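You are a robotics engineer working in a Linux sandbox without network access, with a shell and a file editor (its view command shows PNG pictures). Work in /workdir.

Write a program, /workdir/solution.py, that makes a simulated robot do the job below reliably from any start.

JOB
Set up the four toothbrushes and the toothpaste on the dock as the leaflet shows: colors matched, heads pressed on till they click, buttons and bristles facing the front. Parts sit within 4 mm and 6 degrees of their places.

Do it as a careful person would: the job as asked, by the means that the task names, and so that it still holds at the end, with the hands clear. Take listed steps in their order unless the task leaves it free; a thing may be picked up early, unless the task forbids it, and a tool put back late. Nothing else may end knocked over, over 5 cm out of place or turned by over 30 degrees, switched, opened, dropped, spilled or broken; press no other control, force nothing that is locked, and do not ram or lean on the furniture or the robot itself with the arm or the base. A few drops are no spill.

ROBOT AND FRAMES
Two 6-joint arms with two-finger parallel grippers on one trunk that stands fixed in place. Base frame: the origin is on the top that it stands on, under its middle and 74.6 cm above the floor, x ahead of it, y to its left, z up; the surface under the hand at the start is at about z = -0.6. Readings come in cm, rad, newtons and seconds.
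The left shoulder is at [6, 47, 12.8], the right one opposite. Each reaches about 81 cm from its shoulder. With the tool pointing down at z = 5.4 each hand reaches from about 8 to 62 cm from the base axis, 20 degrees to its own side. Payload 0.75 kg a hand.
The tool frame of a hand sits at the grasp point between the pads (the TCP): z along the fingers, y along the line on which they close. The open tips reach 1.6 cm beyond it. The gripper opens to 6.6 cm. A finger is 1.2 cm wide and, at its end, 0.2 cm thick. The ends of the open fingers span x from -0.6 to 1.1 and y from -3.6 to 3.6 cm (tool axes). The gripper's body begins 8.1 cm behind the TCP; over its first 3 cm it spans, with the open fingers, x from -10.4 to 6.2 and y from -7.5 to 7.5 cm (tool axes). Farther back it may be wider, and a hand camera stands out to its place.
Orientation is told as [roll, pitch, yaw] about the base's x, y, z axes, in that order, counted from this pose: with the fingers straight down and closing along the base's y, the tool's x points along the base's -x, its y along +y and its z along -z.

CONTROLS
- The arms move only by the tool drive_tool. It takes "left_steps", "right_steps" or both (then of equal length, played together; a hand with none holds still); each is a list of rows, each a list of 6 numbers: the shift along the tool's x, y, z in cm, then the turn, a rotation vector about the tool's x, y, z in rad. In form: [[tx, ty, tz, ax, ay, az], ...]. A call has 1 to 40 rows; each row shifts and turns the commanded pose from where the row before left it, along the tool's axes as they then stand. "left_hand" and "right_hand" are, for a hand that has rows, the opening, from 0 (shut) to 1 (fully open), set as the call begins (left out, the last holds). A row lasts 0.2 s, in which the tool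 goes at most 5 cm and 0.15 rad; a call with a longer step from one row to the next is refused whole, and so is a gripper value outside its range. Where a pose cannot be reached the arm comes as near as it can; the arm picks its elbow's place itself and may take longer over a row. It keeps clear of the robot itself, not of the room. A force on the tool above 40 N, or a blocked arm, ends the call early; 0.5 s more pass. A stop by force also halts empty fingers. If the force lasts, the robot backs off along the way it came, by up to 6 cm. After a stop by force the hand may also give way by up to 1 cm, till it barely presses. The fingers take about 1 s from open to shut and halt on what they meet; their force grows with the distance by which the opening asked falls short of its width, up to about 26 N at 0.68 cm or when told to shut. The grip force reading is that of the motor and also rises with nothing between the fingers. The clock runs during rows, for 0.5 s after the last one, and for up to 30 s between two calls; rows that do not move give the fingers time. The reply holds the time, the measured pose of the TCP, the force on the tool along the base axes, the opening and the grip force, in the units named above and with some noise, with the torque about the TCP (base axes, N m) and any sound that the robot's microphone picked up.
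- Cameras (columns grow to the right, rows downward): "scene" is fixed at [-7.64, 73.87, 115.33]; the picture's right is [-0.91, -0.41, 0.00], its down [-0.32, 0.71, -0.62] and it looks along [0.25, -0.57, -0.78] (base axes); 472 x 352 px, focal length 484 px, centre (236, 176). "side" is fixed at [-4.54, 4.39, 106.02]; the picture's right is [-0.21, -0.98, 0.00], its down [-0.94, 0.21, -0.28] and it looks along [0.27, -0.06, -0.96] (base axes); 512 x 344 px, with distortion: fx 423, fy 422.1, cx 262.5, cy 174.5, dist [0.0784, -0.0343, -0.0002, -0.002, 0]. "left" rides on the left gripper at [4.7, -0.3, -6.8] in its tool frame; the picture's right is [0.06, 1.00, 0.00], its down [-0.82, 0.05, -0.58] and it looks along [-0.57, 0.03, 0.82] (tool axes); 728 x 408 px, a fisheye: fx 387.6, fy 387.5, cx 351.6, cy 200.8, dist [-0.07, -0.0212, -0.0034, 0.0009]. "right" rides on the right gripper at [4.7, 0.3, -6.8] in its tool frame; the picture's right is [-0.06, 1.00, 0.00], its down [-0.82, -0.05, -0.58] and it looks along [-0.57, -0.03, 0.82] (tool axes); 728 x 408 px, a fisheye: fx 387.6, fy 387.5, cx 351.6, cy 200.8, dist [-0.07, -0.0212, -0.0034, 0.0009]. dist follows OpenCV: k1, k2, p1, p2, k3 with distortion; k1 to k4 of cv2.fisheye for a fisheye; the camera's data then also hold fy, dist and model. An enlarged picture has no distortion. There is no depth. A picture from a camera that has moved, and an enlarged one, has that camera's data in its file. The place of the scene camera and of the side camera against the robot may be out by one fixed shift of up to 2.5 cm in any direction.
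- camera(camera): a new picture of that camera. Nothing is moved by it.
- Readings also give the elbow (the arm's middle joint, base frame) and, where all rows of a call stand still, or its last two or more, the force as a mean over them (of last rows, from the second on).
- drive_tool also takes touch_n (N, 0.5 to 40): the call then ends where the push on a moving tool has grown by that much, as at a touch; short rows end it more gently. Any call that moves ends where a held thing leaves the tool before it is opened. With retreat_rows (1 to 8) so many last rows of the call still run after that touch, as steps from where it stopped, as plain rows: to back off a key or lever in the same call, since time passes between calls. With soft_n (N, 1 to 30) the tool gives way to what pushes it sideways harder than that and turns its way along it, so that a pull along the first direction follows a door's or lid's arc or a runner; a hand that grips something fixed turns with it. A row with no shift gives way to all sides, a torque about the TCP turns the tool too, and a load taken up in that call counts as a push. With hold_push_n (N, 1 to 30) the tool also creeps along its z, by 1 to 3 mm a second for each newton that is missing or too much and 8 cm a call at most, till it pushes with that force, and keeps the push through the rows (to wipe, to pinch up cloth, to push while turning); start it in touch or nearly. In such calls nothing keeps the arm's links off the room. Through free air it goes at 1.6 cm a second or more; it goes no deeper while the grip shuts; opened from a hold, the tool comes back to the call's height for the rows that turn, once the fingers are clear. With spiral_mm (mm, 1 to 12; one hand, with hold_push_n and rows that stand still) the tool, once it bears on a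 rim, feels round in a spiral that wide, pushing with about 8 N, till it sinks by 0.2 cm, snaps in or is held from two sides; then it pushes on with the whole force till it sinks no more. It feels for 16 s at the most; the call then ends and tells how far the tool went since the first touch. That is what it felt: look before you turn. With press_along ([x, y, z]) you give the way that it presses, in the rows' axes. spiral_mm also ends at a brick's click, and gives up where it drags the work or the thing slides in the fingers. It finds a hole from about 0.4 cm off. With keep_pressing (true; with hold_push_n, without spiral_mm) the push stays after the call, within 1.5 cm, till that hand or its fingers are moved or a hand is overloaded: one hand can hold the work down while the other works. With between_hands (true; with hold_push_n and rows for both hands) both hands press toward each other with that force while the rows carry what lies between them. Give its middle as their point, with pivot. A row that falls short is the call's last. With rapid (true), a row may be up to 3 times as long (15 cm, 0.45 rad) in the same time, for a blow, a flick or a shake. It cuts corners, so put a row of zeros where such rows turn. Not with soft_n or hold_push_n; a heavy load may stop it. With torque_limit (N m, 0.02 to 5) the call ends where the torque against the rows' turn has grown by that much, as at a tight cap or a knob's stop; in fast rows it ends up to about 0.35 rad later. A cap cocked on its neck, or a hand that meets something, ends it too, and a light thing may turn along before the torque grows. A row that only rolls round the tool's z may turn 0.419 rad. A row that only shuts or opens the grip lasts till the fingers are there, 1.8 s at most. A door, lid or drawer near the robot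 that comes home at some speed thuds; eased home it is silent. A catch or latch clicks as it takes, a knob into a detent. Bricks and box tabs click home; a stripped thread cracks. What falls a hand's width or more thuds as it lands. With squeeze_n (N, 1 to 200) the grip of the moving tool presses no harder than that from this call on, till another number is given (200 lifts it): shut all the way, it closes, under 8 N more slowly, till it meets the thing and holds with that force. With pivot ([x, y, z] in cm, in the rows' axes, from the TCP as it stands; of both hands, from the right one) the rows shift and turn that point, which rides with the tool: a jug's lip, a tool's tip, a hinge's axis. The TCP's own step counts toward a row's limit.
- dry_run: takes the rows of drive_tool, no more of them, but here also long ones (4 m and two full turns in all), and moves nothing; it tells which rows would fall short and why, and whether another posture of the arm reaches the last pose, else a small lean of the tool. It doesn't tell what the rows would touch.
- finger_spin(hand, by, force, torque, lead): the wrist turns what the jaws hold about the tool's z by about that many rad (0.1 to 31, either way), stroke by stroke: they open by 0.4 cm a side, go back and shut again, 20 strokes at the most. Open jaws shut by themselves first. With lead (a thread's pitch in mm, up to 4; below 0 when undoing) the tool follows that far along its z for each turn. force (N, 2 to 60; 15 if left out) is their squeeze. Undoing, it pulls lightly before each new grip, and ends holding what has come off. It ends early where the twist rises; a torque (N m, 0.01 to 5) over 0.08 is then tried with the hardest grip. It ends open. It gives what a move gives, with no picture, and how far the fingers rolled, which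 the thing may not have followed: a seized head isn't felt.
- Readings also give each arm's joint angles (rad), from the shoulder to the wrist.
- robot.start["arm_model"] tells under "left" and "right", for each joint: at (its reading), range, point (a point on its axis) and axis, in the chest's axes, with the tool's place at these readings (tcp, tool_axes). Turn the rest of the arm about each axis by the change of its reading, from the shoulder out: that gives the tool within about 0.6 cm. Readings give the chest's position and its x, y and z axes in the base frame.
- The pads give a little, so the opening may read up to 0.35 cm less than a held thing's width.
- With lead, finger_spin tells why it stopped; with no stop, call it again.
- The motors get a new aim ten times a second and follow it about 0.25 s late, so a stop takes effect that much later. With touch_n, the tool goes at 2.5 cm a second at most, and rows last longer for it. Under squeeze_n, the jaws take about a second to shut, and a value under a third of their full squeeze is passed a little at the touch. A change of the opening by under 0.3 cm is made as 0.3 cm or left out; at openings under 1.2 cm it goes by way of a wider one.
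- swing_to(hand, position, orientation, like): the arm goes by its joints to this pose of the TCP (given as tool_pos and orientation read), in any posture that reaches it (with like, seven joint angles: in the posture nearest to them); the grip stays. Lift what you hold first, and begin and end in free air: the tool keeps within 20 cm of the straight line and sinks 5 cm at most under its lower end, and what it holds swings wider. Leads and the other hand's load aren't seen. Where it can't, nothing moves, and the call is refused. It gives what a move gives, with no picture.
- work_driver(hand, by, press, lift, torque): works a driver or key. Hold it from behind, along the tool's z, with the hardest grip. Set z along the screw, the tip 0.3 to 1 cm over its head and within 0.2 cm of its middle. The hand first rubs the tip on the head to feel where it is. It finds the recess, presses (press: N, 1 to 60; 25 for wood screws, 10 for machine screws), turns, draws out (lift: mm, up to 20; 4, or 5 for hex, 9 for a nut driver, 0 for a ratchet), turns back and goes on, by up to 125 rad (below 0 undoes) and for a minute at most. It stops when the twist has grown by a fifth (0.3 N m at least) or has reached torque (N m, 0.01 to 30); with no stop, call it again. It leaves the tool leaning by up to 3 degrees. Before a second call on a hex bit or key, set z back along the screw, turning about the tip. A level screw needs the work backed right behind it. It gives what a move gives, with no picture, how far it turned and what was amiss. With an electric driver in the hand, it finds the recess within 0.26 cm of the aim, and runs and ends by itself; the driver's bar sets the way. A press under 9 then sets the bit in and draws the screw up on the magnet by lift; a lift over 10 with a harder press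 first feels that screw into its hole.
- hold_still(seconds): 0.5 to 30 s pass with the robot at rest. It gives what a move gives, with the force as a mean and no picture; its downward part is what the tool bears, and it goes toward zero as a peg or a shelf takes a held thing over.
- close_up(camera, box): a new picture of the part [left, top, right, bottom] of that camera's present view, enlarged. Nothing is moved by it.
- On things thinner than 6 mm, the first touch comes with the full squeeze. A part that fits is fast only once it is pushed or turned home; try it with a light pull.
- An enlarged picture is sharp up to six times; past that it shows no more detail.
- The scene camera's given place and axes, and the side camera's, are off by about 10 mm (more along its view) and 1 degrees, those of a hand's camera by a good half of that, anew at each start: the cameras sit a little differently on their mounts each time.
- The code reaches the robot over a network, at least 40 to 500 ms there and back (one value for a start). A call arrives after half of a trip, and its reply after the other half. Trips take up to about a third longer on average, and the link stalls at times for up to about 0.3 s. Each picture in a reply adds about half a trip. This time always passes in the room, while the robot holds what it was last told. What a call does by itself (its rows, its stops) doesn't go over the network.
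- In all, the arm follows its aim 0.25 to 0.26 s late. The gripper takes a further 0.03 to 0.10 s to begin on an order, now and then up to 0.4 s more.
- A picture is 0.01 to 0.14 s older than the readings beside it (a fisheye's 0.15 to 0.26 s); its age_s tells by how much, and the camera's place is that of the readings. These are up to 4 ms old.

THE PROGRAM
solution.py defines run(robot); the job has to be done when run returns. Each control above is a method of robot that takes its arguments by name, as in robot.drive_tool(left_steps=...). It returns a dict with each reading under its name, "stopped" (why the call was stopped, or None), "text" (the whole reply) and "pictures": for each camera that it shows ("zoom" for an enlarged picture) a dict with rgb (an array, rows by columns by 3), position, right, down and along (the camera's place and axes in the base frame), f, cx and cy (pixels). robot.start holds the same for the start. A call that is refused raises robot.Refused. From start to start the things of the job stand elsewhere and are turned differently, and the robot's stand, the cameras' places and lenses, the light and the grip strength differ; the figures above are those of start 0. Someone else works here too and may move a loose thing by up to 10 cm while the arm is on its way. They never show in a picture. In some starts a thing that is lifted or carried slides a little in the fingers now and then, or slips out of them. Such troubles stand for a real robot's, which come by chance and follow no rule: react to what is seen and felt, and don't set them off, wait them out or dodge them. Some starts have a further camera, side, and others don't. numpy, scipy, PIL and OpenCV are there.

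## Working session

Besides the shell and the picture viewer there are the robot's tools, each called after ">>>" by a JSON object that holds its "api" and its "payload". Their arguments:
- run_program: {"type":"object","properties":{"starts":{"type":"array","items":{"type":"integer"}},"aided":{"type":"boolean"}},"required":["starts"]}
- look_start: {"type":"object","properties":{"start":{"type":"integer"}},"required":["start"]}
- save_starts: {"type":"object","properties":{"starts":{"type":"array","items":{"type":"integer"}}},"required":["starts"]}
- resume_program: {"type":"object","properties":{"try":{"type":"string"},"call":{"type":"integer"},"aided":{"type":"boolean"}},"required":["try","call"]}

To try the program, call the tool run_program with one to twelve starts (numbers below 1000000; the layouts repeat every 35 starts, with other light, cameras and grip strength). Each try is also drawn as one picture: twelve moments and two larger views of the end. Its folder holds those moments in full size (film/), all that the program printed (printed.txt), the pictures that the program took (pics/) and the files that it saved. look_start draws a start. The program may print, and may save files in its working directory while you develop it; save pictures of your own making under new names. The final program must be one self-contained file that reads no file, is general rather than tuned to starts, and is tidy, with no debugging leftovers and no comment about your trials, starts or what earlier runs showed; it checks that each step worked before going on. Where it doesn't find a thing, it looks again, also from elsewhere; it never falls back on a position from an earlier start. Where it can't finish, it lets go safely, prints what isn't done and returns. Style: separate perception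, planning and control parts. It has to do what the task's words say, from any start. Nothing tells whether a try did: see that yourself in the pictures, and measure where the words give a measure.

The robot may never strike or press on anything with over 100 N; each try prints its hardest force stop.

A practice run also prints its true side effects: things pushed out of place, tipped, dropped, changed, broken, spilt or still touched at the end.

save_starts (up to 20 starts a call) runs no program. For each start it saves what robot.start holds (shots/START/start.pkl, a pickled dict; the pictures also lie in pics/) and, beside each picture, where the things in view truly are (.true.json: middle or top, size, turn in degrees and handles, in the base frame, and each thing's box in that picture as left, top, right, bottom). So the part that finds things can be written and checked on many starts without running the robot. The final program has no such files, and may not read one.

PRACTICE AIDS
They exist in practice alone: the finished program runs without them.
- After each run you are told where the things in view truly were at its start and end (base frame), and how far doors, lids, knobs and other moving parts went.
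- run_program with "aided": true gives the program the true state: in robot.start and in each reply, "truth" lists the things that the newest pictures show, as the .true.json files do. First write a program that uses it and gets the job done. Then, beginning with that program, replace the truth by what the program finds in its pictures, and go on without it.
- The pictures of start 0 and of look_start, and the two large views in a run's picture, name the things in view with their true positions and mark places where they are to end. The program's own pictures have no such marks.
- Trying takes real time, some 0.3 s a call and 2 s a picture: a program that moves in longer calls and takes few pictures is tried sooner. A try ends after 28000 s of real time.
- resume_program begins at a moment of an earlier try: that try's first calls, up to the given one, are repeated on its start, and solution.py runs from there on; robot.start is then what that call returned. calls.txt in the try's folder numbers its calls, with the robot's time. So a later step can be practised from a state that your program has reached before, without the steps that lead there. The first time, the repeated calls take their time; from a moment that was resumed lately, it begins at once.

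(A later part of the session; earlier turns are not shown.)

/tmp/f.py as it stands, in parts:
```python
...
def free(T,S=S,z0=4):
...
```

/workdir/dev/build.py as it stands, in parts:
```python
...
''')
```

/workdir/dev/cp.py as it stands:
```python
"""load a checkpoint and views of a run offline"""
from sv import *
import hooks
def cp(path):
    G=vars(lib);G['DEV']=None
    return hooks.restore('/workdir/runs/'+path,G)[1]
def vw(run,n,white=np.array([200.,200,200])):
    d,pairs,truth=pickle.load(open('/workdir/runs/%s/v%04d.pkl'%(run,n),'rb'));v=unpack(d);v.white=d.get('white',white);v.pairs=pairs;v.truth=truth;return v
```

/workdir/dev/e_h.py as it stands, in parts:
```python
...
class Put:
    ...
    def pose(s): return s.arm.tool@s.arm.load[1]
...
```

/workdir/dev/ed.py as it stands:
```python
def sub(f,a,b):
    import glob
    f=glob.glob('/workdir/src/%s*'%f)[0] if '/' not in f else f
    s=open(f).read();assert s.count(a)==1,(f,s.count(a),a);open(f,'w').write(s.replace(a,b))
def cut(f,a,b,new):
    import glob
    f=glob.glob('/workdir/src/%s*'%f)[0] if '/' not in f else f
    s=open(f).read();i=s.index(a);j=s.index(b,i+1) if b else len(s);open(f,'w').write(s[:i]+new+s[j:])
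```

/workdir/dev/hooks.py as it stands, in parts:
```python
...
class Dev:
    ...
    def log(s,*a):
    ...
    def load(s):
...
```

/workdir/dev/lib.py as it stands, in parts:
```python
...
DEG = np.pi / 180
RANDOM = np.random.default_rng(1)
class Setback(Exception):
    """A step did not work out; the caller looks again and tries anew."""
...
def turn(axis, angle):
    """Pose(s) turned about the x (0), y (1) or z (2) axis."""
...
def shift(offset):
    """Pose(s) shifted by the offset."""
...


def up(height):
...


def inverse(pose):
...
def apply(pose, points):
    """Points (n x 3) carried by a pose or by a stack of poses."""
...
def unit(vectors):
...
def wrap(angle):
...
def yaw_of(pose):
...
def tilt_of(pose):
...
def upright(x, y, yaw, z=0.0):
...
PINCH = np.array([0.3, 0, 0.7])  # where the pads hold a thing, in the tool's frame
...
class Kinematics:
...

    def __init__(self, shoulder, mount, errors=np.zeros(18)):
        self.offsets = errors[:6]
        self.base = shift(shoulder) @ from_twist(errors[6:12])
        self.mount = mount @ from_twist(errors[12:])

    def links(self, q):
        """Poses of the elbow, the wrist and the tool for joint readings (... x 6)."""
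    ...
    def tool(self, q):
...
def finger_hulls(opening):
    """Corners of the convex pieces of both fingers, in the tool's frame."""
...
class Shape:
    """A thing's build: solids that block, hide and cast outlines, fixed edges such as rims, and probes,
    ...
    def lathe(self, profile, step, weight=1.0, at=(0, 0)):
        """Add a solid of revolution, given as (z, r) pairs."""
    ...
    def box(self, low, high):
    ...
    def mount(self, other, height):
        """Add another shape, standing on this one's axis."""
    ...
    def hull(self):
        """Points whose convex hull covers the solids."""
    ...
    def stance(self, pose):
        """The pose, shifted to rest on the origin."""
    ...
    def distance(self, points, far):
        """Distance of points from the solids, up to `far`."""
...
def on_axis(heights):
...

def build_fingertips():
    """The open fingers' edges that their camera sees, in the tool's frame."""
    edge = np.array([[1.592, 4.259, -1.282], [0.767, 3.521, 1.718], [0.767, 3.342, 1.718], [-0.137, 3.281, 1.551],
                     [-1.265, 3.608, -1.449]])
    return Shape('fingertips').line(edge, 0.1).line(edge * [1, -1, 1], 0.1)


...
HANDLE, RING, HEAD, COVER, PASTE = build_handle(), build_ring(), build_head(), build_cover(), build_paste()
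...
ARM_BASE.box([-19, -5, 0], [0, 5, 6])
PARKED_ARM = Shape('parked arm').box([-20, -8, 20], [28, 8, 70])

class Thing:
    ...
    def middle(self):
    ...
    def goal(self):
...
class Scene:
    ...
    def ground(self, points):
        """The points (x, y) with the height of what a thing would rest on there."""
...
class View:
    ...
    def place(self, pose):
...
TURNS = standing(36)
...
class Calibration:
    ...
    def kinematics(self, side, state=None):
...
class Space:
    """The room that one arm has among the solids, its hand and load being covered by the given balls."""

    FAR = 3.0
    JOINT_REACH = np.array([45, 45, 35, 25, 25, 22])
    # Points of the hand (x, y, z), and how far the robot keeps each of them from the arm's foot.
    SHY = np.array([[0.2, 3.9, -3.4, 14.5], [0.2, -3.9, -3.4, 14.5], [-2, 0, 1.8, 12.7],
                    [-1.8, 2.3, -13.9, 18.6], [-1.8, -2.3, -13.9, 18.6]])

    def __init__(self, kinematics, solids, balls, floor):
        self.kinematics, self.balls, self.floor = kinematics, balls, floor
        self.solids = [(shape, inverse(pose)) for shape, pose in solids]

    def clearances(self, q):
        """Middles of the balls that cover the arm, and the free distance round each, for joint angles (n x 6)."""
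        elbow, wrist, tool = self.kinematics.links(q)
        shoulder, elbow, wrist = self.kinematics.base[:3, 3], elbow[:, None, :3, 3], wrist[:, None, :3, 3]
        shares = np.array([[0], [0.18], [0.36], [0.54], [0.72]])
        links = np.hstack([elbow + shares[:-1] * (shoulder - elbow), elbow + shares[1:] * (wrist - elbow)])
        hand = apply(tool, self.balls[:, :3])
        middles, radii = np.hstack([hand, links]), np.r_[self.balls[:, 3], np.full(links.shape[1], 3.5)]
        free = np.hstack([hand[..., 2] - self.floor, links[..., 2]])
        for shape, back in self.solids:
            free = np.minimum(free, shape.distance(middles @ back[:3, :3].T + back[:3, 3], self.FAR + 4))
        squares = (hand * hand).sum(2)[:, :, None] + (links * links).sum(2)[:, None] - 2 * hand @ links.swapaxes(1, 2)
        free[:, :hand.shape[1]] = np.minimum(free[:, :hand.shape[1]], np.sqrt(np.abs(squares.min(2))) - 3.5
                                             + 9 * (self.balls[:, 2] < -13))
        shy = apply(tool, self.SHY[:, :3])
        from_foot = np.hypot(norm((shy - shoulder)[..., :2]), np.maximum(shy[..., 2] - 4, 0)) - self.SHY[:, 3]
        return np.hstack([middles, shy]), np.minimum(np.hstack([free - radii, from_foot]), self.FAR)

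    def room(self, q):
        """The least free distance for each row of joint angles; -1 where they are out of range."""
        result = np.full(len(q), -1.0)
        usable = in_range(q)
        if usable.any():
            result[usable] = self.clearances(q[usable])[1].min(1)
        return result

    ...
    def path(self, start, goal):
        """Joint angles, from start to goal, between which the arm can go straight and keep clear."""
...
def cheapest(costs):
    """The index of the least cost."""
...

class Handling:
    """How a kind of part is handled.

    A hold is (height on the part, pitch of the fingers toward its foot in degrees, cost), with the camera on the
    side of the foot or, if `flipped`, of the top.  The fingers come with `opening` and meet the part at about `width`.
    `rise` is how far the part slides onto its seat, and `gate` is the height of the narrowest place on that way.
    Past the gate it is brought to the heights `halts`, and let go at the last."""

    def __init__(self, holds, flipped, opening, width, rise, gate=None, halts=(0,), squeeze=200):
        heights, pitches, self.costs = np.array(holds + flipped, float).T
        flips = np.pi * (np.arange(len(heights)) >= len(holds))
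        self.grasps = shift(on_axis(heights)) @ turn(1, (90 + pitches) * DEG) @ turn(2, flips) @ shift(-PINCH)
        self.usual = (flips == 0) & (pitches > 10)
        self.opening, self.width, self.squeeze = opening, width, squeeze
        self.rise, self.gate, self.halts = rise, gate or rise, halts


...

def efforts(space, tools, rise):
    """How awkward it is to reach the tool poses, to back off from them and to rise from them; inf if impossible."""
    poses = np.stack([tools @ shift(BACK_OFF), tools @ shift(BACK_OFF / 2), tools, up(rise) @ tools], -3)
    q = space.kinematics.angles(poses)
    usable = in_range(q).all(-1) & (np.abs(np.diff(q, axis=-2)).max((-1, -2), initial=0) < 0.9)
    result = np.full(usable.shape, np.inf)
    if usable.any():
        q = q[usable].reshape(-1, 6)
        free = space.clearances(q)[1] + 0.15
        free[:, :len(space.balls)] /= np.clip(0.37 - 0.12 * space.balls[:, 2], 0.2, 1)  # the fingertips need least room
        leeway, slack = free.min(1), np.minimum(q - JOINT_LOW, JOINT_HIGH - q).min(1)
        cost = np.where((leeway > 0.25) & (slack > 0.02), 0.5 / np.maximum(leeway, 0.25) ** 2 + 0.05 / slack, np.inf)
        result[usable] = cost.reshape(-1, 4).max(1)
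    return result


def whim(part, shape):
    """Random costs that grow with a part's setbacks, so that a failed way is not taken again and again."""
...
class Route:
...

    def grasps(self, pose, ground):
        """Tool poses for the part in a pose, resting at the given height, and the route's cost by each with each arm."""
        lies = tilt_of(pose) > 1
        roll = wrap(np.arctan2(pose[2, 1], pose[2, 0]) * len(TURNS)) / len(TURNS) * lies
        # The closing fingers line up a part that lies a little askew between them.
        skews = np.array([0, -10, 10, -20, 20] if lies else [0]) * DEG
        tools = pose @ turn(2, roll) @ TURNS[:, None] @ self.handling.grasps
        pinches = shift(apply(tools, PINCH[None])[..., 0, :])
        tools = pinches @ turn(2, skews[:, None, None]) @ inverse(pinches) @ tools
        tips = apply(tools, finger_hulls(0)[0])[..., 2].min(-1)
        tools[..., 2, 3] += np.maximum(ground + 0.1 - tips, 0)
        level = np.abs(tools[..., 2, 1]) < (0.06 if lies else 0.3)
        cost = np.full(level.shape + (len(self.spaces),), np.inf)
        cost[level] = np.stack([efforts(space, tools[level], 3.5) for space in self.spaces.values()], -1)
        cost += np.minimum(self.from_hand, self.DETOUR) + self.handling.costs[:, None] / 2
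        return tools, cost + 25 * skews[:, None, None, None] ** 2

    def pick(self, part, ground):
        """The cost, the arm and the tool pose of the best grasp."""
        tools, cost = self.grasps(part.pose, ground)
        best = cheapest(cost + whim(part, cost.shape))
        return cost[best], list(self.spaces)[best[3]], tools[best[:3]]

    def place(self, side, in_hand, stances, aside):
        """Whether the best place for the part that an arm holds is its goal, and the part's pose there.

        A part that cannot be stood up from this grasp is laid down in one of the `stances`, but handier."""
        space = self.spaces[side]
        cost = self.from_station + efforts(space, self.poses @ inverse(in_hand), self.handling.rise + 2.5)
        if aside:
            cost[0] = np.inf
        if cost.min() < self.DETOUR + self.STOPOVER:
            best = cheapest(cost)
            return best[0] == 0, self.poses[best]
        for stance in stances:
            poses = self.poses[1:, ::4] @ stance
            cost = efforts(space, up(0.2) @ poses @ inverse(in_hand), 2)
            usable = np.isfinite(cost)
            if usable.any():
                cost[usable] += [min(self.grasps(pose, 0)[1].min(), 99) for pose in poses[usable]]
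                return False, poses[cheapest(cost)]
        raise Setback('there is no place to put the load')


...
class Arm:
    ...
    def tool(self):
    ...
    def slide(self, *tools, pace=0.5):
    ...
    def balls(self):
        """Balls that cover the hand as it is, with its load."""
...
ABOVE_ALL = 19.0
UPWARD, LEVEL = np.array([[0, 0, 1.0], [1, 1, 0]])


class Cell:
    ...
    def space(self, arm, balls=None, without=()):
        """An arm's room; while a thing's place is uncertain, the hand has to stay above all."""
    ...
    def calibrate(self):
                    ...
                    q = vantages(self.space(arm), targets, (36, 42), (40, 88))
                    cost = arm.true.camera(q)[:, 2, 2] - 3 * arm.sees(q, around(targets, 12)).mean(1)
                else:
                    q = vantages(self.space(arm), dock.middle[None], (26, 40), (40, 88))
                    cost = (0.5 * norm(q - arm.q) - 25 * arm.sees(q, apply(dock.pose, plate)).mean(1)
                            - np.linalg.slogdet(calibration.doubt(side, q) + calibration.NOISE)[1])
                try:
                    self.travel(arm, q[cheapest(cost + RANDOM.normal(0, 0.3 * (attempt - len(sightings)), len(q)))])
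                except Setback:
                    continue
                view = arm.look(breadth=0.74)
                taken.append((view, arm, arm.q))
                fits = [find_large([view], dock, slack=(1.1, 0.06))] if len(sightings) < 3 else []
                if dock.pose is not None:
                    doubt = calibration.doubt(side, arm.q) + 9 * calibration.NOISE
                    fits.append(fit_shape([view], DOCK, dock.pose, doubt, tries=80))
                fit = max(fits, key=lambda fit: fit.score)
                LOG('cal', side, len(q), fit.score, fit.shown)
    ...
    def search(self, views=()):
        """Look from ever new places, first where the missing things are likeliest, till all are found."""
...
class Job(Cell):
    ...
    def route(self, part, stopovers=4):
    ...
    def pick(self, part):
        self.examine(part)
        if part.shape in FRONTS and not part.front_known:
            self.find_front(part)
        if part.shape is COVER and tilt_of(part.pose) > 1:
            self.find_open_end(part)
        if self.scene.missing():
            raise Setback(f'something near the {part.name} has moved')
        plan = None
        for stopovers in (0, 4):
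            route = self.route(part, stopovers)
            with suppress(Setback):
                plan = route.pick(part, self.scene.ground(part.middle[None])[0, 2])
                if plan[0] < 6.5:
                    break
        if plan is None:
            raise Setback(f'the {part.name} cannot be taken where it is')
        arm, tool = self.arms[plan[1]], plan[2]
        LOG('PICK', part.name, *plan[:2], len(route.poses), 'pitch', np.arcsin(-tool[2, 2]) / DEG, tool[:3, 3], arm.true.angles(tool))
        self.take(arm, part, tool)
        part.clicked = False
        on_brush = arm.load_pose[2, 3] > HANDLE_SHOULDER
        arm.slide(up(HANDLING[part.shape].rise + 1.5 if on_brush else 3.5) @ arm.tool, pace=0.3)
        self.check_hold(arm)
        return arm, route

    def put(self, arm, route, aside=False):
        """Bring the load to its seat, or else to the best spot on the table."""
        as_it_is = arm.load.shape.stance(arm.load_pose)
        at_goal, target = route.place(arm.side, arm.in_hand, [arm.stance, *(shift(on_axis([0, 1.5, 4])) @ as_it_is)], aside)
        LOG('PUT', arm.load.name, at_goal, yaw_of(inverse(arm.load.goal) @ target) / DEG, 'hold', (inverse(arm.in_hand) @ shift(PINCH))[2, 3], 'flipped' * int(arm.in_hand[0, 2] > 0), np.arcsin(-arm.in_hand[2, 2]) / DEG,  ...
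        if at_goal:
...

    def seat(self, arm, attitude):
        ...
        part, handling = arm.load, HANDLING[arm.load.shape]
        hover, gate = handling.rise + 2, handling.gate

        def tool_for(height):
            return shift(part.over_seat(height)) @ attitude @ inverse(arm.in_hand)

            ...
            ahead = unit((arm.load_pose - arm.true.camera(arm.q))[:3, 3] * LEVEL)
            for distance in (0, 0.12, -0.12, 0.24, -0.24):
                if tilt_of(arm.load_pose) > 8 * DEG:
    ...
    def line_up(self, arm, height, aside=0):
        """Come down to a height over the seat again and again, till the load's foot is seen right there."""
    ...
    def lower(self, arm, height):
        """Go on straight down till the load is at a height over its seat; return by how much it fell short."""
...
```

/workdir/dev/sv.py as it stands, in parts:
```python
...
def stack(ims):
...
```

```bash
cd /workdir && cp -r src /tmp/src_before_039 && cat > /tmp/e.py <<'E'
from ed import sub,cut
sub('15',"""PARKED_ARM =""","""# What the robot will not be commanded to come near, in the frame of an arm's shoulder.
GUARDED = Shape('guarded').lathe([(-5, 4.8), (1, 4.8)], 999).box([-20, -2.7, -9], [9.9, 2.7, -4.85])
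for x, y, r in ((4.1, 2.7, 5.8), (1.1, 3, 6.35), (-1.85, 3.3, 6.9)):
    GUARDED.lathe([(-9, r), (-4.85, r)], 999, at=(x, y)).lathe([(-9, r), (-4.85, r)], 999, at=(x, -y))
PARKED_ARM =""")
cut('15',"# What the robot will not","PARKED_ARM =","GUARDED = build_guarded()\n")
sub('15',"def build_fingertips():",'''def build_guarded():
    """The foot of an arm, as the robot keeps the hand away from it, in the shoulder's frame."""
    shape = Shape('guarded').lathe([(-5, 4.8), (1, 4.8)], 999).box([-20, -2.7, -9], [9.9, 2.7, -4.85])
    for x, y, r in ((4.1, 2.7, 5.8), (1.1, 3, 6.35), (-1.85, 3.3, 6.9)):
        for side in (1, -1):
            shape.lathe([(-9, r), (-4.85, r)], 999, at=(x, side * y))
    return shape


def build_fingertips():''')
cut('50',"    # Points of the hand (x, y, z), and how far","    def __init__","\n")
cut('50',"        squares = (hand * hand)","    def room(","""        squares = (hand * hand).sum(2)[:, :, None] + (links * links).sum(2)[:, None] - 2 * hand @ links.swapaxes(1, 2)
        from_links = np.sqrt(np.abs(squares.min(2))) - 3.5 + 9 * (self.balls[:, 2] < -13)
        as_read = inverse(self.kinematics.base) @ self.kinematics.tool(q - self.kinematics.offsets)
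        from_foot = GUARDED.distance(apply(as_read, self.balls[:, :3]), self.FAR + 5) - 1.45
        free[:, :len(self.balls)] = np.min([free[:, :len(self.balls)], from_links, from_foot], 0)
        return middles, np.minimum(free - radii, self.FAR)

""")
cut('55',"    def grasps(self, pose, ground):","    def pick(self, part, ground):",'''    def grasps(self, pose, ground, lean=0.0):
        """Tool poses for the part in a pose, and the route's cost by each with each arm.

        `ground` tells what is beneath points; over a lying part the hand may lean sideways by up to `lean`."""
        lies = tilt_of(pose) > 1
        roll = wrap(np.arctan2(pose[2, 1], pose[2, 0]) * len(TURNS)) / len(TURNS) * lies
        # The closing fingers line up a part that lies a little askew between them.
        skews = np.array([0, -10, 10, -20, 20] if lies else [0]) * DEG
        tools = pose @ turn(2, roll) @ TURNS[:, None] @ self.handling.grasps
        pinches = shift(apply(tools, PINCH[None])[..., 0, :])
        tools = pinches @ turn(2, skews[:, None, None]) @ inverse(pinches) @ tools
        tips = apply(tools, np.vstack(finger_hulls(0)[:2] + finger_hulls(self.handling.opening + 0.2)[:2]))
        depth = (ground(tips.reshape(-1, 3)).reshape(tips.shape) - tips)[..., 2].max(-1)
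        lift, slant = np.maximum(depth + 0.1, 0), tools[..., 2, 1]
        tools[..., :3, 3] += lift[..., None] * (UPWARD - LEVEL * slant[..., None] * tools[..., :3, 1])
        usable = (np.abs(slant) < (0.06 + lean if lies else 0.3)) & (lift < 0.8)
        cost = np.full(usable.shape + (len(self.spaces),), np.inf)
        cost[usable] = np.stack([efforts(space, tools[usable], 3.5) for space in self.spaces.values()], -1)
        cost += np.minimum(self.from_hand, self.DETOUR) + self.handling.costs[:, None] / 2
        return tools, cost + (25 * skews[:, None, None] ** 2 + 50 * slant ** 2 * lies + 10 * lift ** 4)[..., None]

''')
sub('55',"self.grasps(part.pose, ground)","self.grasps(part.pose, ground, 0.3)")
sub('55',"def place(self, side, in_hand, stances, aside):","def place(self, side, in_hand, stances, ground, aside):")
sub('55',"self.grasps(pose, 0)[1]","self.grasps(pose, ground)[1]")
sub('90',"route.pick(part, self.scene.ground(part.middle[None])[0, 2])","route.pick(part, self.scene.ground)")
sub('90',"""        as_it_is = arm.load.shape.stance(arm.load_pose)
        at_goal, target = route.place(arm.side, arm.in_hand, [arm.stance, *(shift(on_axis([0, 1.5, 4])) @ as_it_is)], aside)
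""","""        stances = [arm.stance, *(shift(on_axis([0, 1.5, 4])) @ arm.load.shape.stance(arm.load_pose))]
        at_goal, target = route.place(arm.side, arm.in_hand, stances, self.scene.ground, aside)
""")
sub('80',"UPWARD, LEVEL = np.array([[0, 0, 1.0], [1, 1, 0]])\n","")
sub('00',"DEG = ","UPWARD, LEVEL = np.array([[0, 0, 1.0], [1, 1, 0]])\nDEG = ")
E
PYTHONPATH=dev python3 /tmp/e.py; sed -n 1,40p src/00*.py; python3 dev/build.py; python3 dev/why.py 037_start1/cp0639.pkl 2; python3 dev/why.py 037_start4/cp0768.pkl 3;python3 dev/why.py 037_start7/cp0531.pkl 2
```

```text
"""Set up the toothbrush station: handles, rings, heads, covers and toothpaste, in the leaflet's order.

The file has five parts: geometry and models, perception, planning, control and the job itself.
Lengths are in cm, angles in rad.  A pose is a 4x4 matrix.  A part's frame has its origin in the
middle of its foot, z up its axis and -y toward its front (button, bristles, the dock's FRONT).
"""
from collections import deque
from contextlib import suppress
from copy import copy
from functools import cached_property

import cv2
import numpy as np
from scipy.optimize import least_squares
from scipy.sparse.csgraph import dijkstra
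from scipy.spatial.transform import Rotation

cv2.setNumThreads(1)
UPWARD, LEVEL = np.array([[0, 0, 1.0], [1, 1, 0]])
DEG = np.pi / 180
RANDOM = np.random.default_rng(1)


class Setback(Exception):
    """A step did not work out; the caller looks again and tries anew."""


class Stuck(Exception):
    """More tries will not help."""


# ======================================================================================
# Geometry
# ======================================================================================

def turn(axis, angle):
    """Pose(s) turned about the x (0), y (1) or z (2) axis."""
    angle = np.asarray(angle, float)
    pose = np.zeros(angle.shape + (4, 4))
    i, j = (axis + 1) % 3, (axis + 2) % 3
blue head [[33.1, -15.8, 0.8], [26.8, -19.8, 1.4]] tray [[-12.6, -2.2, 0.6], [-9.4, -9.1, 1.3]] base [  6. -47.]
   near white dock 3.3 [34.   3.4  2.1] 0
   near wood tray 0.2 [ 37.  -28.    1.3] 0
clear cover [[16.1, -38.4, -0.2], [16.1, -38.4, 8.2]] tray [[11.1, -11.5, -0.2], [11.2, -11.5, 8.2]] base [  6. -47.]
   near wood tray 3.5 [ 28.7 -28.5   1. ] 0
pink head [[18.3, -47.0, 1.2], [20.4, -39.7, 0.8]] tray [[16.0, -19.6, 1.1], [8.7, -17.7, 0.7]] base [  6. -47.]Traceback (most recent call last):
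  File "/workdir/dev/why.py", line 22, in <module>
    if not p.done: why(c,p)
                   ~~~^^^^^
  File "/workdir/dev/why.py", line 10, in why
    r=c.route(p,4);tools,cost=r.grasps(p.pose,c.scene.ground(p.middle[None])[0,2]);print('costs',np.sort(cost.ravel())[:3])
                              ~~~~~~~~^^^^^^^^^^^^^^^^^^^^^^^^^^^^^^^^^^^^^^^^^^^^
  File "/workdir/dev/lib.py", line 1327, in grasps
    depth = (ground(tips.reshape(-1, 3)).reshape(tips.shape) - tips)[..., 2].max(-1)
             ~~~~~~^^^^^^^^^^^^^^^^^^^^^
TypeError: 'numpy.float64' object is not callable
Traceback (most recent call last):
  File "/workdir/dev/why.py", line 22, in <module>
    if not p.done: why(c,p)
                   ~~~^^^^^
  File "/workdir/dev/why.py", line 10, in why
    r=c.route(p,4);tools,cost=r.grasps(p.pose,c.scene.ground(p.middle[None])[0,2]);print('costs',np.sort(cost.ravel())[:3])
                              ~~~~~~~~^^^^^^^^^^^^^^^^^^^^^^^^^^^^^^^^^^^^^^^^^^^^
  File "/workdir/dev/lib.py", line 1327, in grasps
    depth = (ground(tips.reshape(-1, 3)).reshape(tips.shape) - tips)[..., 2].max(-1)
             ~~~~~~^^^^^^^^^^^^^^^^^^^^^
TypeError: 'numpy.float64' object is not callable
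Traceback (most recent call last):
  File "/workdir/dev/why.py", line 22, in <module>
    if not p.done: why(c,p)
                   ~~~^^^^^
  File "/workdir/dev/why.py", line 10, in why
    r=c.route(p,4);tools,cost=r.grasps(p.pose,c.scene.ground(p.middle[None])[0,2]);print('costs',np.sort(cost.ravel())[:3])
                              ~~~~~~~~^^^^^^^^^^^^^^^^^^^^^^^^^^^^^^^^^^^^^^^^^^^^
  File "/workdir/dev/lib.py", line 1327, in grasps
    depth = (ground(tips.reshape(-1, 3)).reshape(tips.shape) - tips)[..., 2].max(-1)
             ~~~~~~^^^^^^^^^^^^^^^^^^^^^
TypeError: 'numpy.float64' object is not callable
```

```bash
cd /workdir && sed -i 's/c.scene.ground(p.middle\[None\])\[0,2\])/c.scene.ground,.3)/' dev/why.py && python3 dev/why.py 037_start1/cp0639.pkl 2 | grep -A4 costs; python3 dev/why.py 037_start4/cp0768.pkl 3| grep -A4 costs;python3 dev/why.py 037_start7/cp0531.pkl 2| grep -A4 costs
cat > dev/cover_map.py <<'E'
"""best pick cost near the right arm's foot"""
import sys; sys.path.insert(0,'/workdir/dev')
from cp import *
c=cp(sys.argv[1] if len(sys.argv)>1 else '037_start4/cp0768.pkl');c.scene.tray.pose=up(-50)
print(c.arms['right'].true.offsets)
for p in c.scene.parts:
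    if not p.done: p.pose=up(-50)
ground=lambda p:p*[1,1,0]
for step,lies in((0,0),(4,0),(3,0),(2,0),(1,0),(2,1),(3,1),(0,1)):
    p=c.scene.steps[step][-1];r=c.route(p,4);print(p.name,'lying'*lies)
    for az in (0,45,90):
        row=[]
        for R in (11.5,12.2,13,14,15,17):
            at=upright(6+R*np.cos(az*DEG),-47+R*np.sin(az*DEG),0)
            poses=[at@turn(2,y)@up({2:.75,3:1.28,0:1.45}[step])@turn(0,np.pi/2+.07*(step==2))@up(-p.shape.height/2) for y in np.arange(8)*np.pi/4] if lies else [at]
            k=np.array([r.grasps(pose,ground,.3)[1].min() for pose in poses])
            row.append(''.join('.' if x<6 else 'o' if x<99 else 'X' for x in k) if lies else '%8.1f'%k[0])
        print('  %2d'%az,*row)
E
time python3 dev/cover_map.py
```

```text
costs [ 9.778 10.18  10.582]
left 200 in range 0 balls 51
right 200 in range 74 balls 51
   0.09 [1, 19, 6] [2, 0] 50 [0.   1.27 1.42 0.2 ]
   0.09 [3, 19, 6] [2, 0] 50 [0.   1.27 1.42 0.2 ]
costs [inf inf inf]
left 216 in range 0 balls 51
right 216 in range 117 balls 51
   -0.26 [0, 24, 4] [2, 28] 80 [-0.6  -3.   -1.    0.75]
   -0.45 [0, 25, 2] [3, 24] 58 [-0.15 -2.45  0.9   0.35]
costs [10.008 10.348 10.757]
left 200 in range 0 balls 51
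right 200 in range 100 balls 51
   -0.04 [3, 19, 3] [2, 11] 65 [ 1.9  2.8 -4.5  1.3]
   -0.34 [3, 19, 15] [2, 32] 59 [-1.6 -2.8 -4.5  1.3]
[ 0.012  0.002 -0.001 -0.057 -0.004  0.013]
orange handle 
   0      5.6      5.1      4.9      4.9      4.9      4.6
  45      5.4      5.2      5.1      5.0      4.9      4.7
  90      5.8      5.4      5.1      5.0      5.0      4.8
teal toothpaste 
   0      4.1      4.0      3.9      3.9      3.9      3.7
  45      4.1      4.0      4.0      3.9      3.9      3.7
  90      4.1      4.1      4.0      3.9      3.9      3.7
clear cover 
   0      inf      inf      inf      5.1      3.9      3.6
  45      inf      inf      inf      4.6      4.0      3.6
  90      inf      inf      inf      4.8      3.9      3.6
orange head 
   0      inf      inf      inf      4.7      4.0      3.7
  45      inf      inf      inf      4.9      4.2      2.5
  90      inf      inf      7.9      4.5      4.0      3.7
orange ring 
   0      inf      inf      inf      6.9      5.1      4.3
  45      inf      inf      inf      inf      8.6      4.3
  90      inf      inf      inf      6.1      4.7      4.3
orange head lying
   0 XXoXXXoX XX.XXooo oo.ooooo o..ooooo o...oooo o...oooo
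  45 XXXXXXXX XXXXXXXX oXXXXXoo ooXooooo ooo.oooo oo...ooo
  90 oXXXXXXX ooXXoXXo oooo.ooo ooo..ooo ooo...oo ooo...oo
clear cover lying
   0 XXXXXXXX XXXXXXXX XXoXXXXX oo.oXXXX oo.ooXXo o...oooo
  45 XXXXXXXX XXXXXXXX XXXXXXXX XoXooXXX XoooooXX ooo.oooX
  90 XXXXXXXX XXXXXXXX XXXXXXXX XXoooXXX Xooo.ooX ooo...oX
orange handle lying
   0 XXXXXXXX XXXXXXXX XXXXXXXX oo.oXXXX oo.ooXXo o...oooo
  45 XXXXXXXX XXXXXXXX XXXXXXXX XXXXXXXX XooooXXX ooo.oooo
  90 XXXXXXXX XXXXXXXX XXXXXXXX XXXooXXX Xooo.oXX ooo...oX
real	0m31.530s
user	0m30.345s
sys	0m0.313s
```

```bash
cd /workdir && cat > /tmp/e.py <<'E'
from ed import sub,cut
cut('55','class Handling:','def efforts(','''def tool_poses(heights, pitches, flips):
    """Poses of the tool in the frame of a part that it holds."""
    return shift(on_axis(heights)) @ turn(1, (90 + pitches) * DEG) @ turn(2, np.pi * flips) @ shift(-PINCH)


class Handling:
    """How a kind of part is handled.

    A hold is (height on the part, pitch of the fingers toward its foot in degrees, cost), with the camera on the
    side of the foot or, if `flipped`, of the top.  Just to get the part out of a tight spot, it may be taken with
    any pitch at the heights `waists`.  The fingers come with `opening` and meet the part at about `width`.
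    `rise` is how far the part slides onto its seat; it is lined up at the first height of `gate` and is past the
    narrowest place at the second.  Then it is brought to the heights `halts`, and let go at the last."""

    def __init__(self, holds, flipped, waists, opening, width, rise, gate, halts=(0,), squeeze=200):
        heights, pitches, self.costs = np.array(holds + flipped, float).T
        flips = np.arange(len(heights)) >= len(holds)
        self.grasps, self.usual = tool_poses(heights, pitches, flips), ~flips & (pitches > 10)
        heights, pitches, flips = np.reshape(np.meshgrid(waists, np.linspace(-60, 80, 8), [0, 1]), (3, -1))
        self.makeshifts, self.makeshift_costs = tool_poses(heights, pitches, flips), 2 + (pitches / 80) ** 2
        self.opening, self.width, self.squeeze = opening, width, squeeze
        self.rise, self.gate, self.halts = rise, gate, halts


HANDLING = {
    HANDLE: Handling([(6, 25, 0.8), (6, 40, 0.3), (6.2, 52, 0), (10.7, 65, 0.4), (10.7, 78, 0.4)], [(6, 20, 2)],
                     waists=[3.5, 6.5, 10], opening=5.2, width=2.8, rise=2.78, gate=(3.28, 2.36)),
    RING: Handling([(1.05, 30, 0.6), (1.1, 45, 0.2), (1.12, 60, 0), (1.1, 75, 0), (1, 90, 0)], [],
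                   waists=[1.1], opening=4.2, width=2.5, rise=2.83, gate=(1.11, 0.19)),
    HEAD: Handling([(2.5, 15, 0.4), (2.5, 30, 0.3), (3.4, 22, 0.6), (4.2, 22, 0.9), (3, 0, 2), (3.4, -20, 2),
                    (3.4, 45, 0.1), (3.4, 60, 0), (3.4, 75, 0)],
                   [(2.6, 20, 0.4), (3.4, 10, 0.3), (3.4, 28, 0.4), (4.2, 20, 0.4), (3.4, -15, 2)],
                   waists=[2, 3.4, 4.8], opening=2.3, width=0.9, rise=2.13, gate=(2.63, 1.71), halts=[1.6]),
    COVER: Handling([(2.6, 28, 0.9), (3.2, 45, 0.5), (4.2, 58, 0.2), (5.5, 70, 0), (6.5, 80, 0)], [(4.2, 10, 2)],
                    waists=[1.6, 4.2, 6.6], opening=4.3, width=2.5, rise=7.6, gate=(8.1, 6.95), halts=[2.7, 1.1], squeeze=14),
    PASTE: Handling([(6, 25, 0.8), (6, 40, 0.3), (7, 52, 0), (10.5, 65, 0.3), (11, 78, 0.3)], [(6, 10, 2)],
                    waists=[4, 7, 10.5], opening=5.8, width=3.5, rise=2.78, gate=(3.28, 2.36))}


''')
cut('55',"    def grasps(self, pose, ground","    def place(",'''    def grasps(self, pose, ground, anyhow=False):
        """Tool poses for the part in a pose, and the route's cost by each with each arm.

        `ground` tells what is beneath points.  With `anyhow`, makeshift holds and a hand that leans sideways count too."""
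        handling, lies = self.handling, tilt_of(pose) > 1
        holds, onward = handling.grasps, np.minimum(self.from_hand, self.DETOUR) + handling.costs[:, None] / 2
        if anyhow:
            holds = np.vstack([holds, handling.makeshifts])
            onward = np.hstack([onward, 0 * onward[:, :1] + self.DETOUR + handling.makeshift_costs[:, None]])
        roll = wrap(np.arctan2(pose[2, 1], pose[2, 0]) * len(TURNS)) / len(TURNS) * lies
        # The closing fingers line up a part that lies a little askew between them.
        skews = np.array([0, -10, 10, -20, 20] if lies else [0])[:, None, None] * DEG
        tools = pose @ turn(2, roll) @ TURNS[:, None] @ holds
        pinches = shift(apply(tools, PINCH[None])[..., 0, :])
        tools = pinches @ turn(2, skews) @ inverse(pinches) @ tools
        tips = apply(tools, np.vstack([hull[:4] for opening in (0, handling.opening + 0.2) for hull in finger_hulls(opening)[:2]]))
        depth = (ground(tips.reshape(-1, 3)).reshape(tips.shape) - tips)[..., 2].max(-1)
        lift, slant = np.maximum(depth + 0.1, 0), tools[..., 2, 1]
        tools[..., :3, 3] += lift[..., None] * (UPWARD - LEVEL * slant[..., None] * tools[..., :3, 1])
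        usable = (np.abs(slant) < (0.36 if anyhow or not lies else 0.06)) & (lift < 1.1)
        cost = np.full(usable.shape + (len(self.spaces),), np.inf)
        cost[usable] = np.stack([efforts(space, tools[usable], 3.5) for space in self.spaces.values()], -1)
        return tools, cost + onward + (25 * skews ** 2 + 50 * lies * slant ** 2 + 15 * np.maximum(lift - 0.55, 0) ** 2)[..., None]

    def pick(self, part, ground, anyhow):
        """The cost, the arm and the tool pose of the best grasp."""
        tools, cost = self.grasps(part.pose, ground, anyhow)
        best = cheapest(cost + whim(part, cost.shape))
        return cost[best], list(self.spaces)[best[3]], tools[best[:3]]

''')
sub('55',"""        if aside:
            cost[0] = np.inf
""","""        seen_end_on = abs(unit(PINCH - space.kinematics.mount[:3, 3]) @ in_hand[:3, 2]) > 0.91
        if aside or seen_end_on:
            cost[0] = np.inf
""")
cut('90',"        for stopovers in (0, 4):","        if plan is None:","""        for stopovers in (0, 4):
            route = self.route(part, stopovers)
            with suppress(Setback):
                plan = route.pick(part, self.scene.ground, anyhow=stopovers > 0)
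                if plan[0] < 6.5:
                    break
""")
cut('90',"        hover, gate = handling.rise","        def tool_for","        hover, (above, through) = handling.rise + 2, handling.gate\n\n")
cut('90',"            for distance in (0, 0.12","        except Setback:\n            rise = max","""            # A cover passes the bristles best when it is a little toward the front.
            middle = -0.16 * part.goal[:3, 1] * (part.shape is COVER)
            for distance in (0, 0.12, -0.12, 0.24, -0.24):
                if tilt_of(arm.load_pose) > 8 * DEG:
                    raise Setback(f'the {part.name} has swung in the fingers')
                aside = middle + ahead * distance + RANDOM.normal(0, 0.07, 3) * LEVEL * (part.setbacks > 0)
                arm.slide(*shift(aside) @ [tool_for(above + 1.5), tool_for(above)], pace=0.2)
                self.line_up(arm, above, aside)
                if self.lower(arm, through) < 0.22:
                    break
            else:
                raise Setback(f'the {part.name} does not go on')
            for height in handling.halts:
                shortfall = self.lower(arm, height + 0.05)
                if part.shape is COVER and tilt_of(arm.load_pose) > 5 * DEG:
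                    arm.slide(tool_for(height + max(shortfall, 0)), pace=0.2)
                if shortfall > 0.4:
                    raise Setback(f'the {part.name} did not go home')
                if part.shape is COVER:
                    self.line_up(arm, height)
""")
E
PYTHONPATH=dev python3 /tmp/e.py; python3 dev/build.py; sed -i 's/ground,.3)/ground,True)/' dev/why.py dev/cover_map.py; python3 dev/why.py 037_start1/cp0639.pkl 2 | grep costs; python3 dev/why.py 037_start4/cp0768.pkl 3| grep costs;python3 dev/why.py 037_start7/cp0531.pkl 2| grep costs; time python3 dev/cover_map.py
```

```text
costs [5.237 5.386 5.833]
costs [12.556 12.727 12.778]
costs [ 9.492  9.832 10.375]
[ 0.012  0.002 -0.001 -0.057 -0.004  0.013]
orange handle 
   0      5.6      5.1      4.9      4.9      4.9      4.6
  45      5.4      5.2      5.1      5.0      4.9      4.7
  90      5.8      5.4      5.1      5.0      5.0      4.8
teal toothpaste 
   0      4.1      4.0      3.9      3.9      3.9      3.7
  45      4.1      4.0      4.0      3.9      3.9      3.7
  90      4.1      4.1      4.0      3.9      3.9      3.7
clear cover 
   0      inf     13.3     12.4      5.1      3.9      3.6
  45      inf      inf     12.9      4.6      4.0      3.6
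  90      inf      inf     12.5      4.8      3.9      3.6
orange head 
   0      inf     13.1     12.4      4.7      4.0      3.7
  45      inf      inf     13.1      4.9      4.2      2.5
  90      inf      inf      7.9      4.5      4.0      3.7
orange ring 
   0      inf     13.3     12.8      6.9      5.1      4.3
  45      inf      inf      inf     19.2      8.6      4.3
  90      inf      inf     12.9      6.1      4.7      4.3
orange head lying
   0 XoooXooo oo.ooooo oo.ooooo o...oooo o...oooo .....ooo
  45 XXXXXXXX XXXXXXXX oXXXXXoo oooooooo oo...ooo o.....oo
  90 oXXooXXo oooooooo oooo.ooo ooo..ooo ooo...oo oo....oo
clear cover lying
   0 XoooXooo XoooXooo oooooooo oo.ooooo oo.ooooo o...oooo
  45 oXoooXoo oXoooXoo oXoooXoo oooooooo oooooooo ooo.oooo
  90 ooXoooXo ooXoooXo oooooooo oooooooo oooo.ooo ooo...oo
orange handle lying
   0 XoooXooo XoooXooo Xooooooo oo.ooooo oo.ooooo o...oooo
  45 oXoooXoo oXoooXoo oXoooXoo oooooooo oooooooo ooo.oooo
  90 ooXoooXo ooXoooXo oooooooo oooooooo oooo.ooo ooo...oo
real	3m19.995s
user	3m3.044s
sys	0m11.770s
```

```bash
cd /workdir && PYTHONPATH=dev python3 -c "
from ed import sub
sub('50','self.FAR + 5) - 1.45','self.FAR + 5) - 1.15')" && python3 dev/build.py && cat > /tmp/t2.py <<'E'
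import sys; sys.path.insert(0,'/workdir/dev')
from cp import *
import glob,re
seen=set()
for f in sorted(glob.glob('/workdir/runs/0[23]*/log.txt'))[::-1]:
    run=f.split('/')[3];m=re.search(r'(\d+) .*CHECKPOINT setup',open(f).read())
    if not m or run[4:] in seen: continue
    try: c=cp('%s/cp%04d.pkl'%(run,int(m[1])))
    except Exception as e: continue
    seen.add(run[4:]);s=c.scene
    print(run,s.leaflet.pose[:3,3].round(0),round(yaw_of(s.leaflet.pose)/DEG),'tray',s.tray.pose[:2,3].round(0),round(yaw_of(s.tray.pose)/DEG))
E
python3 /tmp/t2.py; grep -n -A25 "def find_large" src/3*.py | grep -n -i leaflet
```

```text
037_start7 [52.  0. -0.] -95 tray [ 38. -31.] -91
037_start6 [49.  7. -0.] -88 tray [ 38. -40.] -80
037_start4 [45. -9. -0.] -97 tray [ 29. -28.] -96
037_start2 [53. -7. -0.] -88 tray [ 31. -28.] -90
037_start1 [52.  3. -0.] -82 tray [ 37. -28.] -82
037_start0 [43.  4. -0.] -83 tray [ 29. -28.] -90
036_start31 [52. 21. -0.] -86 tray [ 37. -20.] -64
036_start15 [47. 21.  0.] -73 tray [ 34. -21.] -79
035_start28 [50. -7. -0.] -105 tray [ 26. -28.] -101
035_start12 [46.  6. -0.] -100 tray [ 20. -27.] -103
034_start5 [51.  0. -0.] -98 tray [ 29. -31.] -100
2:src/37_detect.py-12-    """The best fit of the dock, the tray or the leaflet; `slack` is what the cameras' height and tilt may be off."""
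8:src/37_detect.py-18-        for start in pose @ standing(1 if thing.shape is LEAFLET else 2):
18:src/37_detect.py-28-        corners = apply(pose, shape.hull * [1, shape is not LEAFLET, 1])
```

```bash
cd /workdir && (python3 dev/mock.py '037_start[147]' > /tmp/a.txt 2>&1 &) ; python3 dev/mock.py '03[46]_start*5'; python3 dev/mock.py '035_start12'; sleep 20; cat /tmp/a.txt
```

```text
Traceback (most recent call last):
  File "/workdir/dev/mock.py", line 52, in <module>
    for run in sorted(glob.glob('/workdir/runs/%s'%sys.argv[1])): play(run[14:],int(sys.argv[2]) if len(sys.argv)>2 else 0)
                                                                  ~~~~^^^^^^^^^^^^^^^^^^^^^^^^^^^^^^^^^^^^^^^^^^^^^^^^^^^^^
  File "/workdir/dev/mock.py", line 46, in play
    try: j.do_all()
         ~~~~~~~~^^
  File "/workdir/dev/lib.py", line 2223, in do_all
    self.do_step(self.open_steps()[0])
    ~~~~~~~~~~~~^^^^^^^^^^^^^^^^^^^^^^
  File "/workdir/dev/lib.py", line 2194, in do_step
    self.advance(part)
    ~~~~~~~~~~~~^^^^^^
  File "/workdir/dev/lib.py", line 2152, in advance
    self.put(*self.pick(part))
    ~~~~~~~~^^^^^^^^^^^^^^^^^^
  File "/workdir/dev/lib.py", line 2038, in put
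    target = self.seat(arm, turn(2, yaw_of(target)))
  File "/workdir/dev/lib.py", line 2056, in seat
    if not self.check_seat(arm, 0.25):
           ~~~~~~~~~~~~~~~^^^^^^^^^^^
  File "/workdir/dev/lib.py", line 1989, in check_seat
    return self.fit_seat(self.check_hold(arm, around(part.mouth, 5 if part.support.shape is DOCK else 0.6)), part, slack)
           ~~~~~~~~~~~~~^^^^^^^^^^^^^^^^^^^^^^^^^^^^^^^^^^^^^^^^^^^^^^^^^^^^^^^^^^^^^^^^^^^^^^^^^^^^^^^^^^^^^^^^^^^^^^^^^
  File "/workdir/dev/lib.py", line 1764, in fit_seat
    LOG('  seat', fit.score, fit.shown, ((fit.pose - part.support.pose) @ part.seat @ up(HANDLING[part.shape].gate))[:3, 3], 'tilt %.1f' % (tilt_of(fit.pose) / DEG), 'eye', view.eye - part.goal[:3, 3])
                                                                                      ~~^^^^^^^^^^^^^^^^^^^^^^^^^^^
  File "/workdir/dev/lib.py", line 57, in up
    return shift([0, 0, height])
  File "/workdir/dev/lib.py", line 50, in shift
    offset = np.asarray(offset, float)
ValueError: setting an array element with a sequence. The requested array has an inhomogeneous shape after 1 dimensions. The detected shape was (3,) + inhomogeneous part.Traceback (most recent call last):
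  File "/workdir/dev/mock.py", line 52, in <module>
    for run in sorted(glob.glob('/workdir/runs/%s'%sys.argv[1])): play(run[14:],int(sys.argv[2]) if len(sys.argv)>2 else 0)
                                                                  ~~~~^^^^^^^^^^^^^^^^^^^^^^^^^^^^^^^^^^^^^^^^^^^^^^^^^^^^^
  File "/workdir/dev/mock.py", line 46, in play
    try: j.do_all()
         ~~~~~~~~^^
  File "/workdir/dev/lib.py", line 2223, in do_all
    self.do_step(self.open_steps()[0])
    ~~~~~~~~~~~~^^^^^^^^^^^^^^^^^^^^^^
  File "/workdir/dev/lib.py", line 2194, in do_step
    self.advance(part)
    ~~~~~~~~~~~~^^^^^^
  File "/workdir/dev/lib.py", line 2152, in advance
    self.put(*self.pick(part))
    ~~~~~~~~^^^^^^^^^^^^^^^^^^
  File "/workdir/dev/lib.py", line 2038, in put
    target = self.seat(arm, turn(2, yaw_of(target)))
  File "/workdir/dev/lib.py", line 2056, in seat
    if not self.check_seat(arm, 0.25):
           ~~~~~~~~~~~~~~~^^^^^^^^^^^
  File "/workdir/dev/lib.py", line 1989, in check_seat
    return self.fit_seat(self.check_hold(arm, around(part.mouth, 5 if part.support.shape is DOCK else 0.6)), part, slack)
           ~~~~~~~~~~~~~^^^^^^^^^^^^^^^^^^^^^^^^^^^^^^^^^^^^^^^^^^^^^^^^^^^^^^^^^^^^^^^^^^^^^^^^^^^^^^^^^^^^^^^^^^^^^^^^^
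  File "/workdir/dev/lib.py", line 1764, in fit_seat
    LOG('  seat', fit.score, fit.shown, ((fit.pose - part.support.pose) @ part.seat @ up(HANDLING[part.shape].gate))[:3, 3], 'tilt %.1f' % (tilt_of(fit.pose) / DEG), 'eye', view.eye - part.goal[:3, 3])
                                                                                      ~~^^^^^^^^^^^^^^^^^^^^^^^^^^^
  File "/workdir/dev/lib.py", line 57, in up
    return shift([0, 0, height])
  File "/workdir/dev/lib.py", line 50, in shift
    offset = np.asarray(offset, float)
ValueError: setting an array element with a sequence. The requested array has an inhomogeneous shape after 1 dimensions. The detected shape was (3,) + inhomogeneous part.
Traceback (most recent call last):
  File "/workdir/dev/mock.py", line 52, in <module>
    for run in sorted(glob.glob('/workdir/runs/%s'%sys.argv[1])): play(run[14:],int(sys.argv[2]) if len(sys.argv)>2 else 0)
                                                                  ~~~~^^^^^^^^^^^^^^^^^^^^^^^^^^^^^^^^^^^^^^^^^^^^^^^^^^^^^
  File "/workdir/dev/mock.py", line 46, in play
    try: j.do_all()
         ~~~~~~~~^^
  File "/workdir/dev/lib.py", line 2223, in do_all
    self.do_step(self.open_steps()[0])
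    ~~~~~~~~~~~~^^^^^^^^^^^^^^^^^^^^^^
  File "/workdir/dev/lib.py", line 2194, in do_step
    self.advance(part)
    ~~~~~~~~~~~~^^^^^^
  File "/workdir/dev/lib.py", line 2152, in advance
    self.put(*self.pick(part))
    ~~~~~~~~^^^^^^^^^^^^^^^^^^
  File "/workdir/dev/lib.py", line 2038, in put
    target = self.seat(arm, turn(2, yaw_of(target)))
  File "/workdir/dev/lib.py", line 2056, in seat
    if not self.check_seat(arm, 0.25):
           ~~~~~~~~~~~~~~~^^^^^^^^^^^
  File "/workdir/dev/lib.py", line 1989, in check_seat
    return self.fit_seat(self.check_hold(arm, around(part.mouth, 5 if part.support.shape is DOCK else 0.6)), part, slack)
           ~~~~~~~~~~~~~^^^^^^^^^^^^^^^^^^^^^^^^^^^^^^^^^^^^^^^^^^^^^^^^^^^^^^^^^^^^^^^^^^^^^^^^^^^^^^^^^^^^^^^^^^^^^^^^^
  File "/workdir/dev/lib.py", line 1764, in fit_seat
    LOG('  seat', fit.score, fit.shown, ((fit.pose - part.support.pose) @ part.seat @ up(HANDLING[part.shape].gate))[:3, 3], 'tilt %.1f' % (tilt_of(fit.pose) / DEG), 'eye', view.eye - part.goal[:3, 3])
                                                                                      ~~^^^^^^^^^^^^^^^^^^^^^^^^^^^
  File "/workdir/dev/lib.py", line 57, in up
    return shift([0, 0, height])
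  File "/workdir/dev/lib.py", line 50, in shift
    offset = np.asarray(offset, float)
ValueError: setting an array element with a sequence. The requested array has an inhomogeneous shape after 1 dimensions. The detected shape was (3,) + inhomogeneous part.
```

```bash
cd /workdir && PYTHONPATH=dev python3 -c "
from ed import sub
sub('80','HANDLING[part.shape].gate)','HANDLING[part.shape].gate[0])')" && python3 dev/build.py && (python3 dev/mock.py '037_start[147]' 2>&1 | tail -12 > /tmp/a.txt &) ; python3 dev/mock.py '03[46]_start*5' 2>&1 | tail; python3 dev/mock.py '035_start12' 2>&1 | tail; sleep 10; cat /tmp/a.txt
```

```text
034_start15 sim 810 cpu 21 {'PICK': 17, 'TWIST': 4, 'SETBACK': 0} {'handle': 0.8, 'ring': 0.6, 'head': 1.9, 'cover': 1.6, 'toothpaste': 0.3} []
034_start5 sim 849 cpu 19 {'PICK': 17, 'TWIST': 6, 'SETBACK': 0} {'handle': 0.4, 'ring': 0.5, 'head': 4.7, 'cover': 1.3, 'toothpaste': 0.3} []
036_start15 sim 789 cpu 19 {'PICK': 17, 'TWIST': 4, 'SETBACK': 0} {'handle': 0.7, 'ring': 0.8, 'head': 4.0, 'cover': 1.9, 'toothpaste': 0.3} []
035_start12 sim 846 cpu 32 {'PICK': 18, 'TWIST': 4, 'SETBACK': 0} {'handle': 0.7, 'ring': 0.6, 'head': 5.5, 'cover': 3.6, 'toothpaste': 1.1} []
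037_start1 sim 860 cpu 24 {'PICK': 17, 'TWIST': 5, 'SETBACK': 0} {'handle': 0.9, 'ring': 0.7, 'head': 5.2, 'cover': 1.7, 'toothpaste': 1.8} []
037_start4 sim 835 cpu 24 {'PICK': 18, 'TWIST': 4, 'SETBACK': 0} {'handle': 0.8, 'ring': 0.4, 'head': 1.0, 'cover': 6.6, 'toothpaste': 0.2} []
037_start7 sim 786 cpu 21 {'PICK': 17, 'TWIST': 6, 'SETBACK': 0} {'handle': 0.4, 'ring': 0.9, 'head': 6.2, 'cover': 1.2, 'toothpaste': 0.3} []
```

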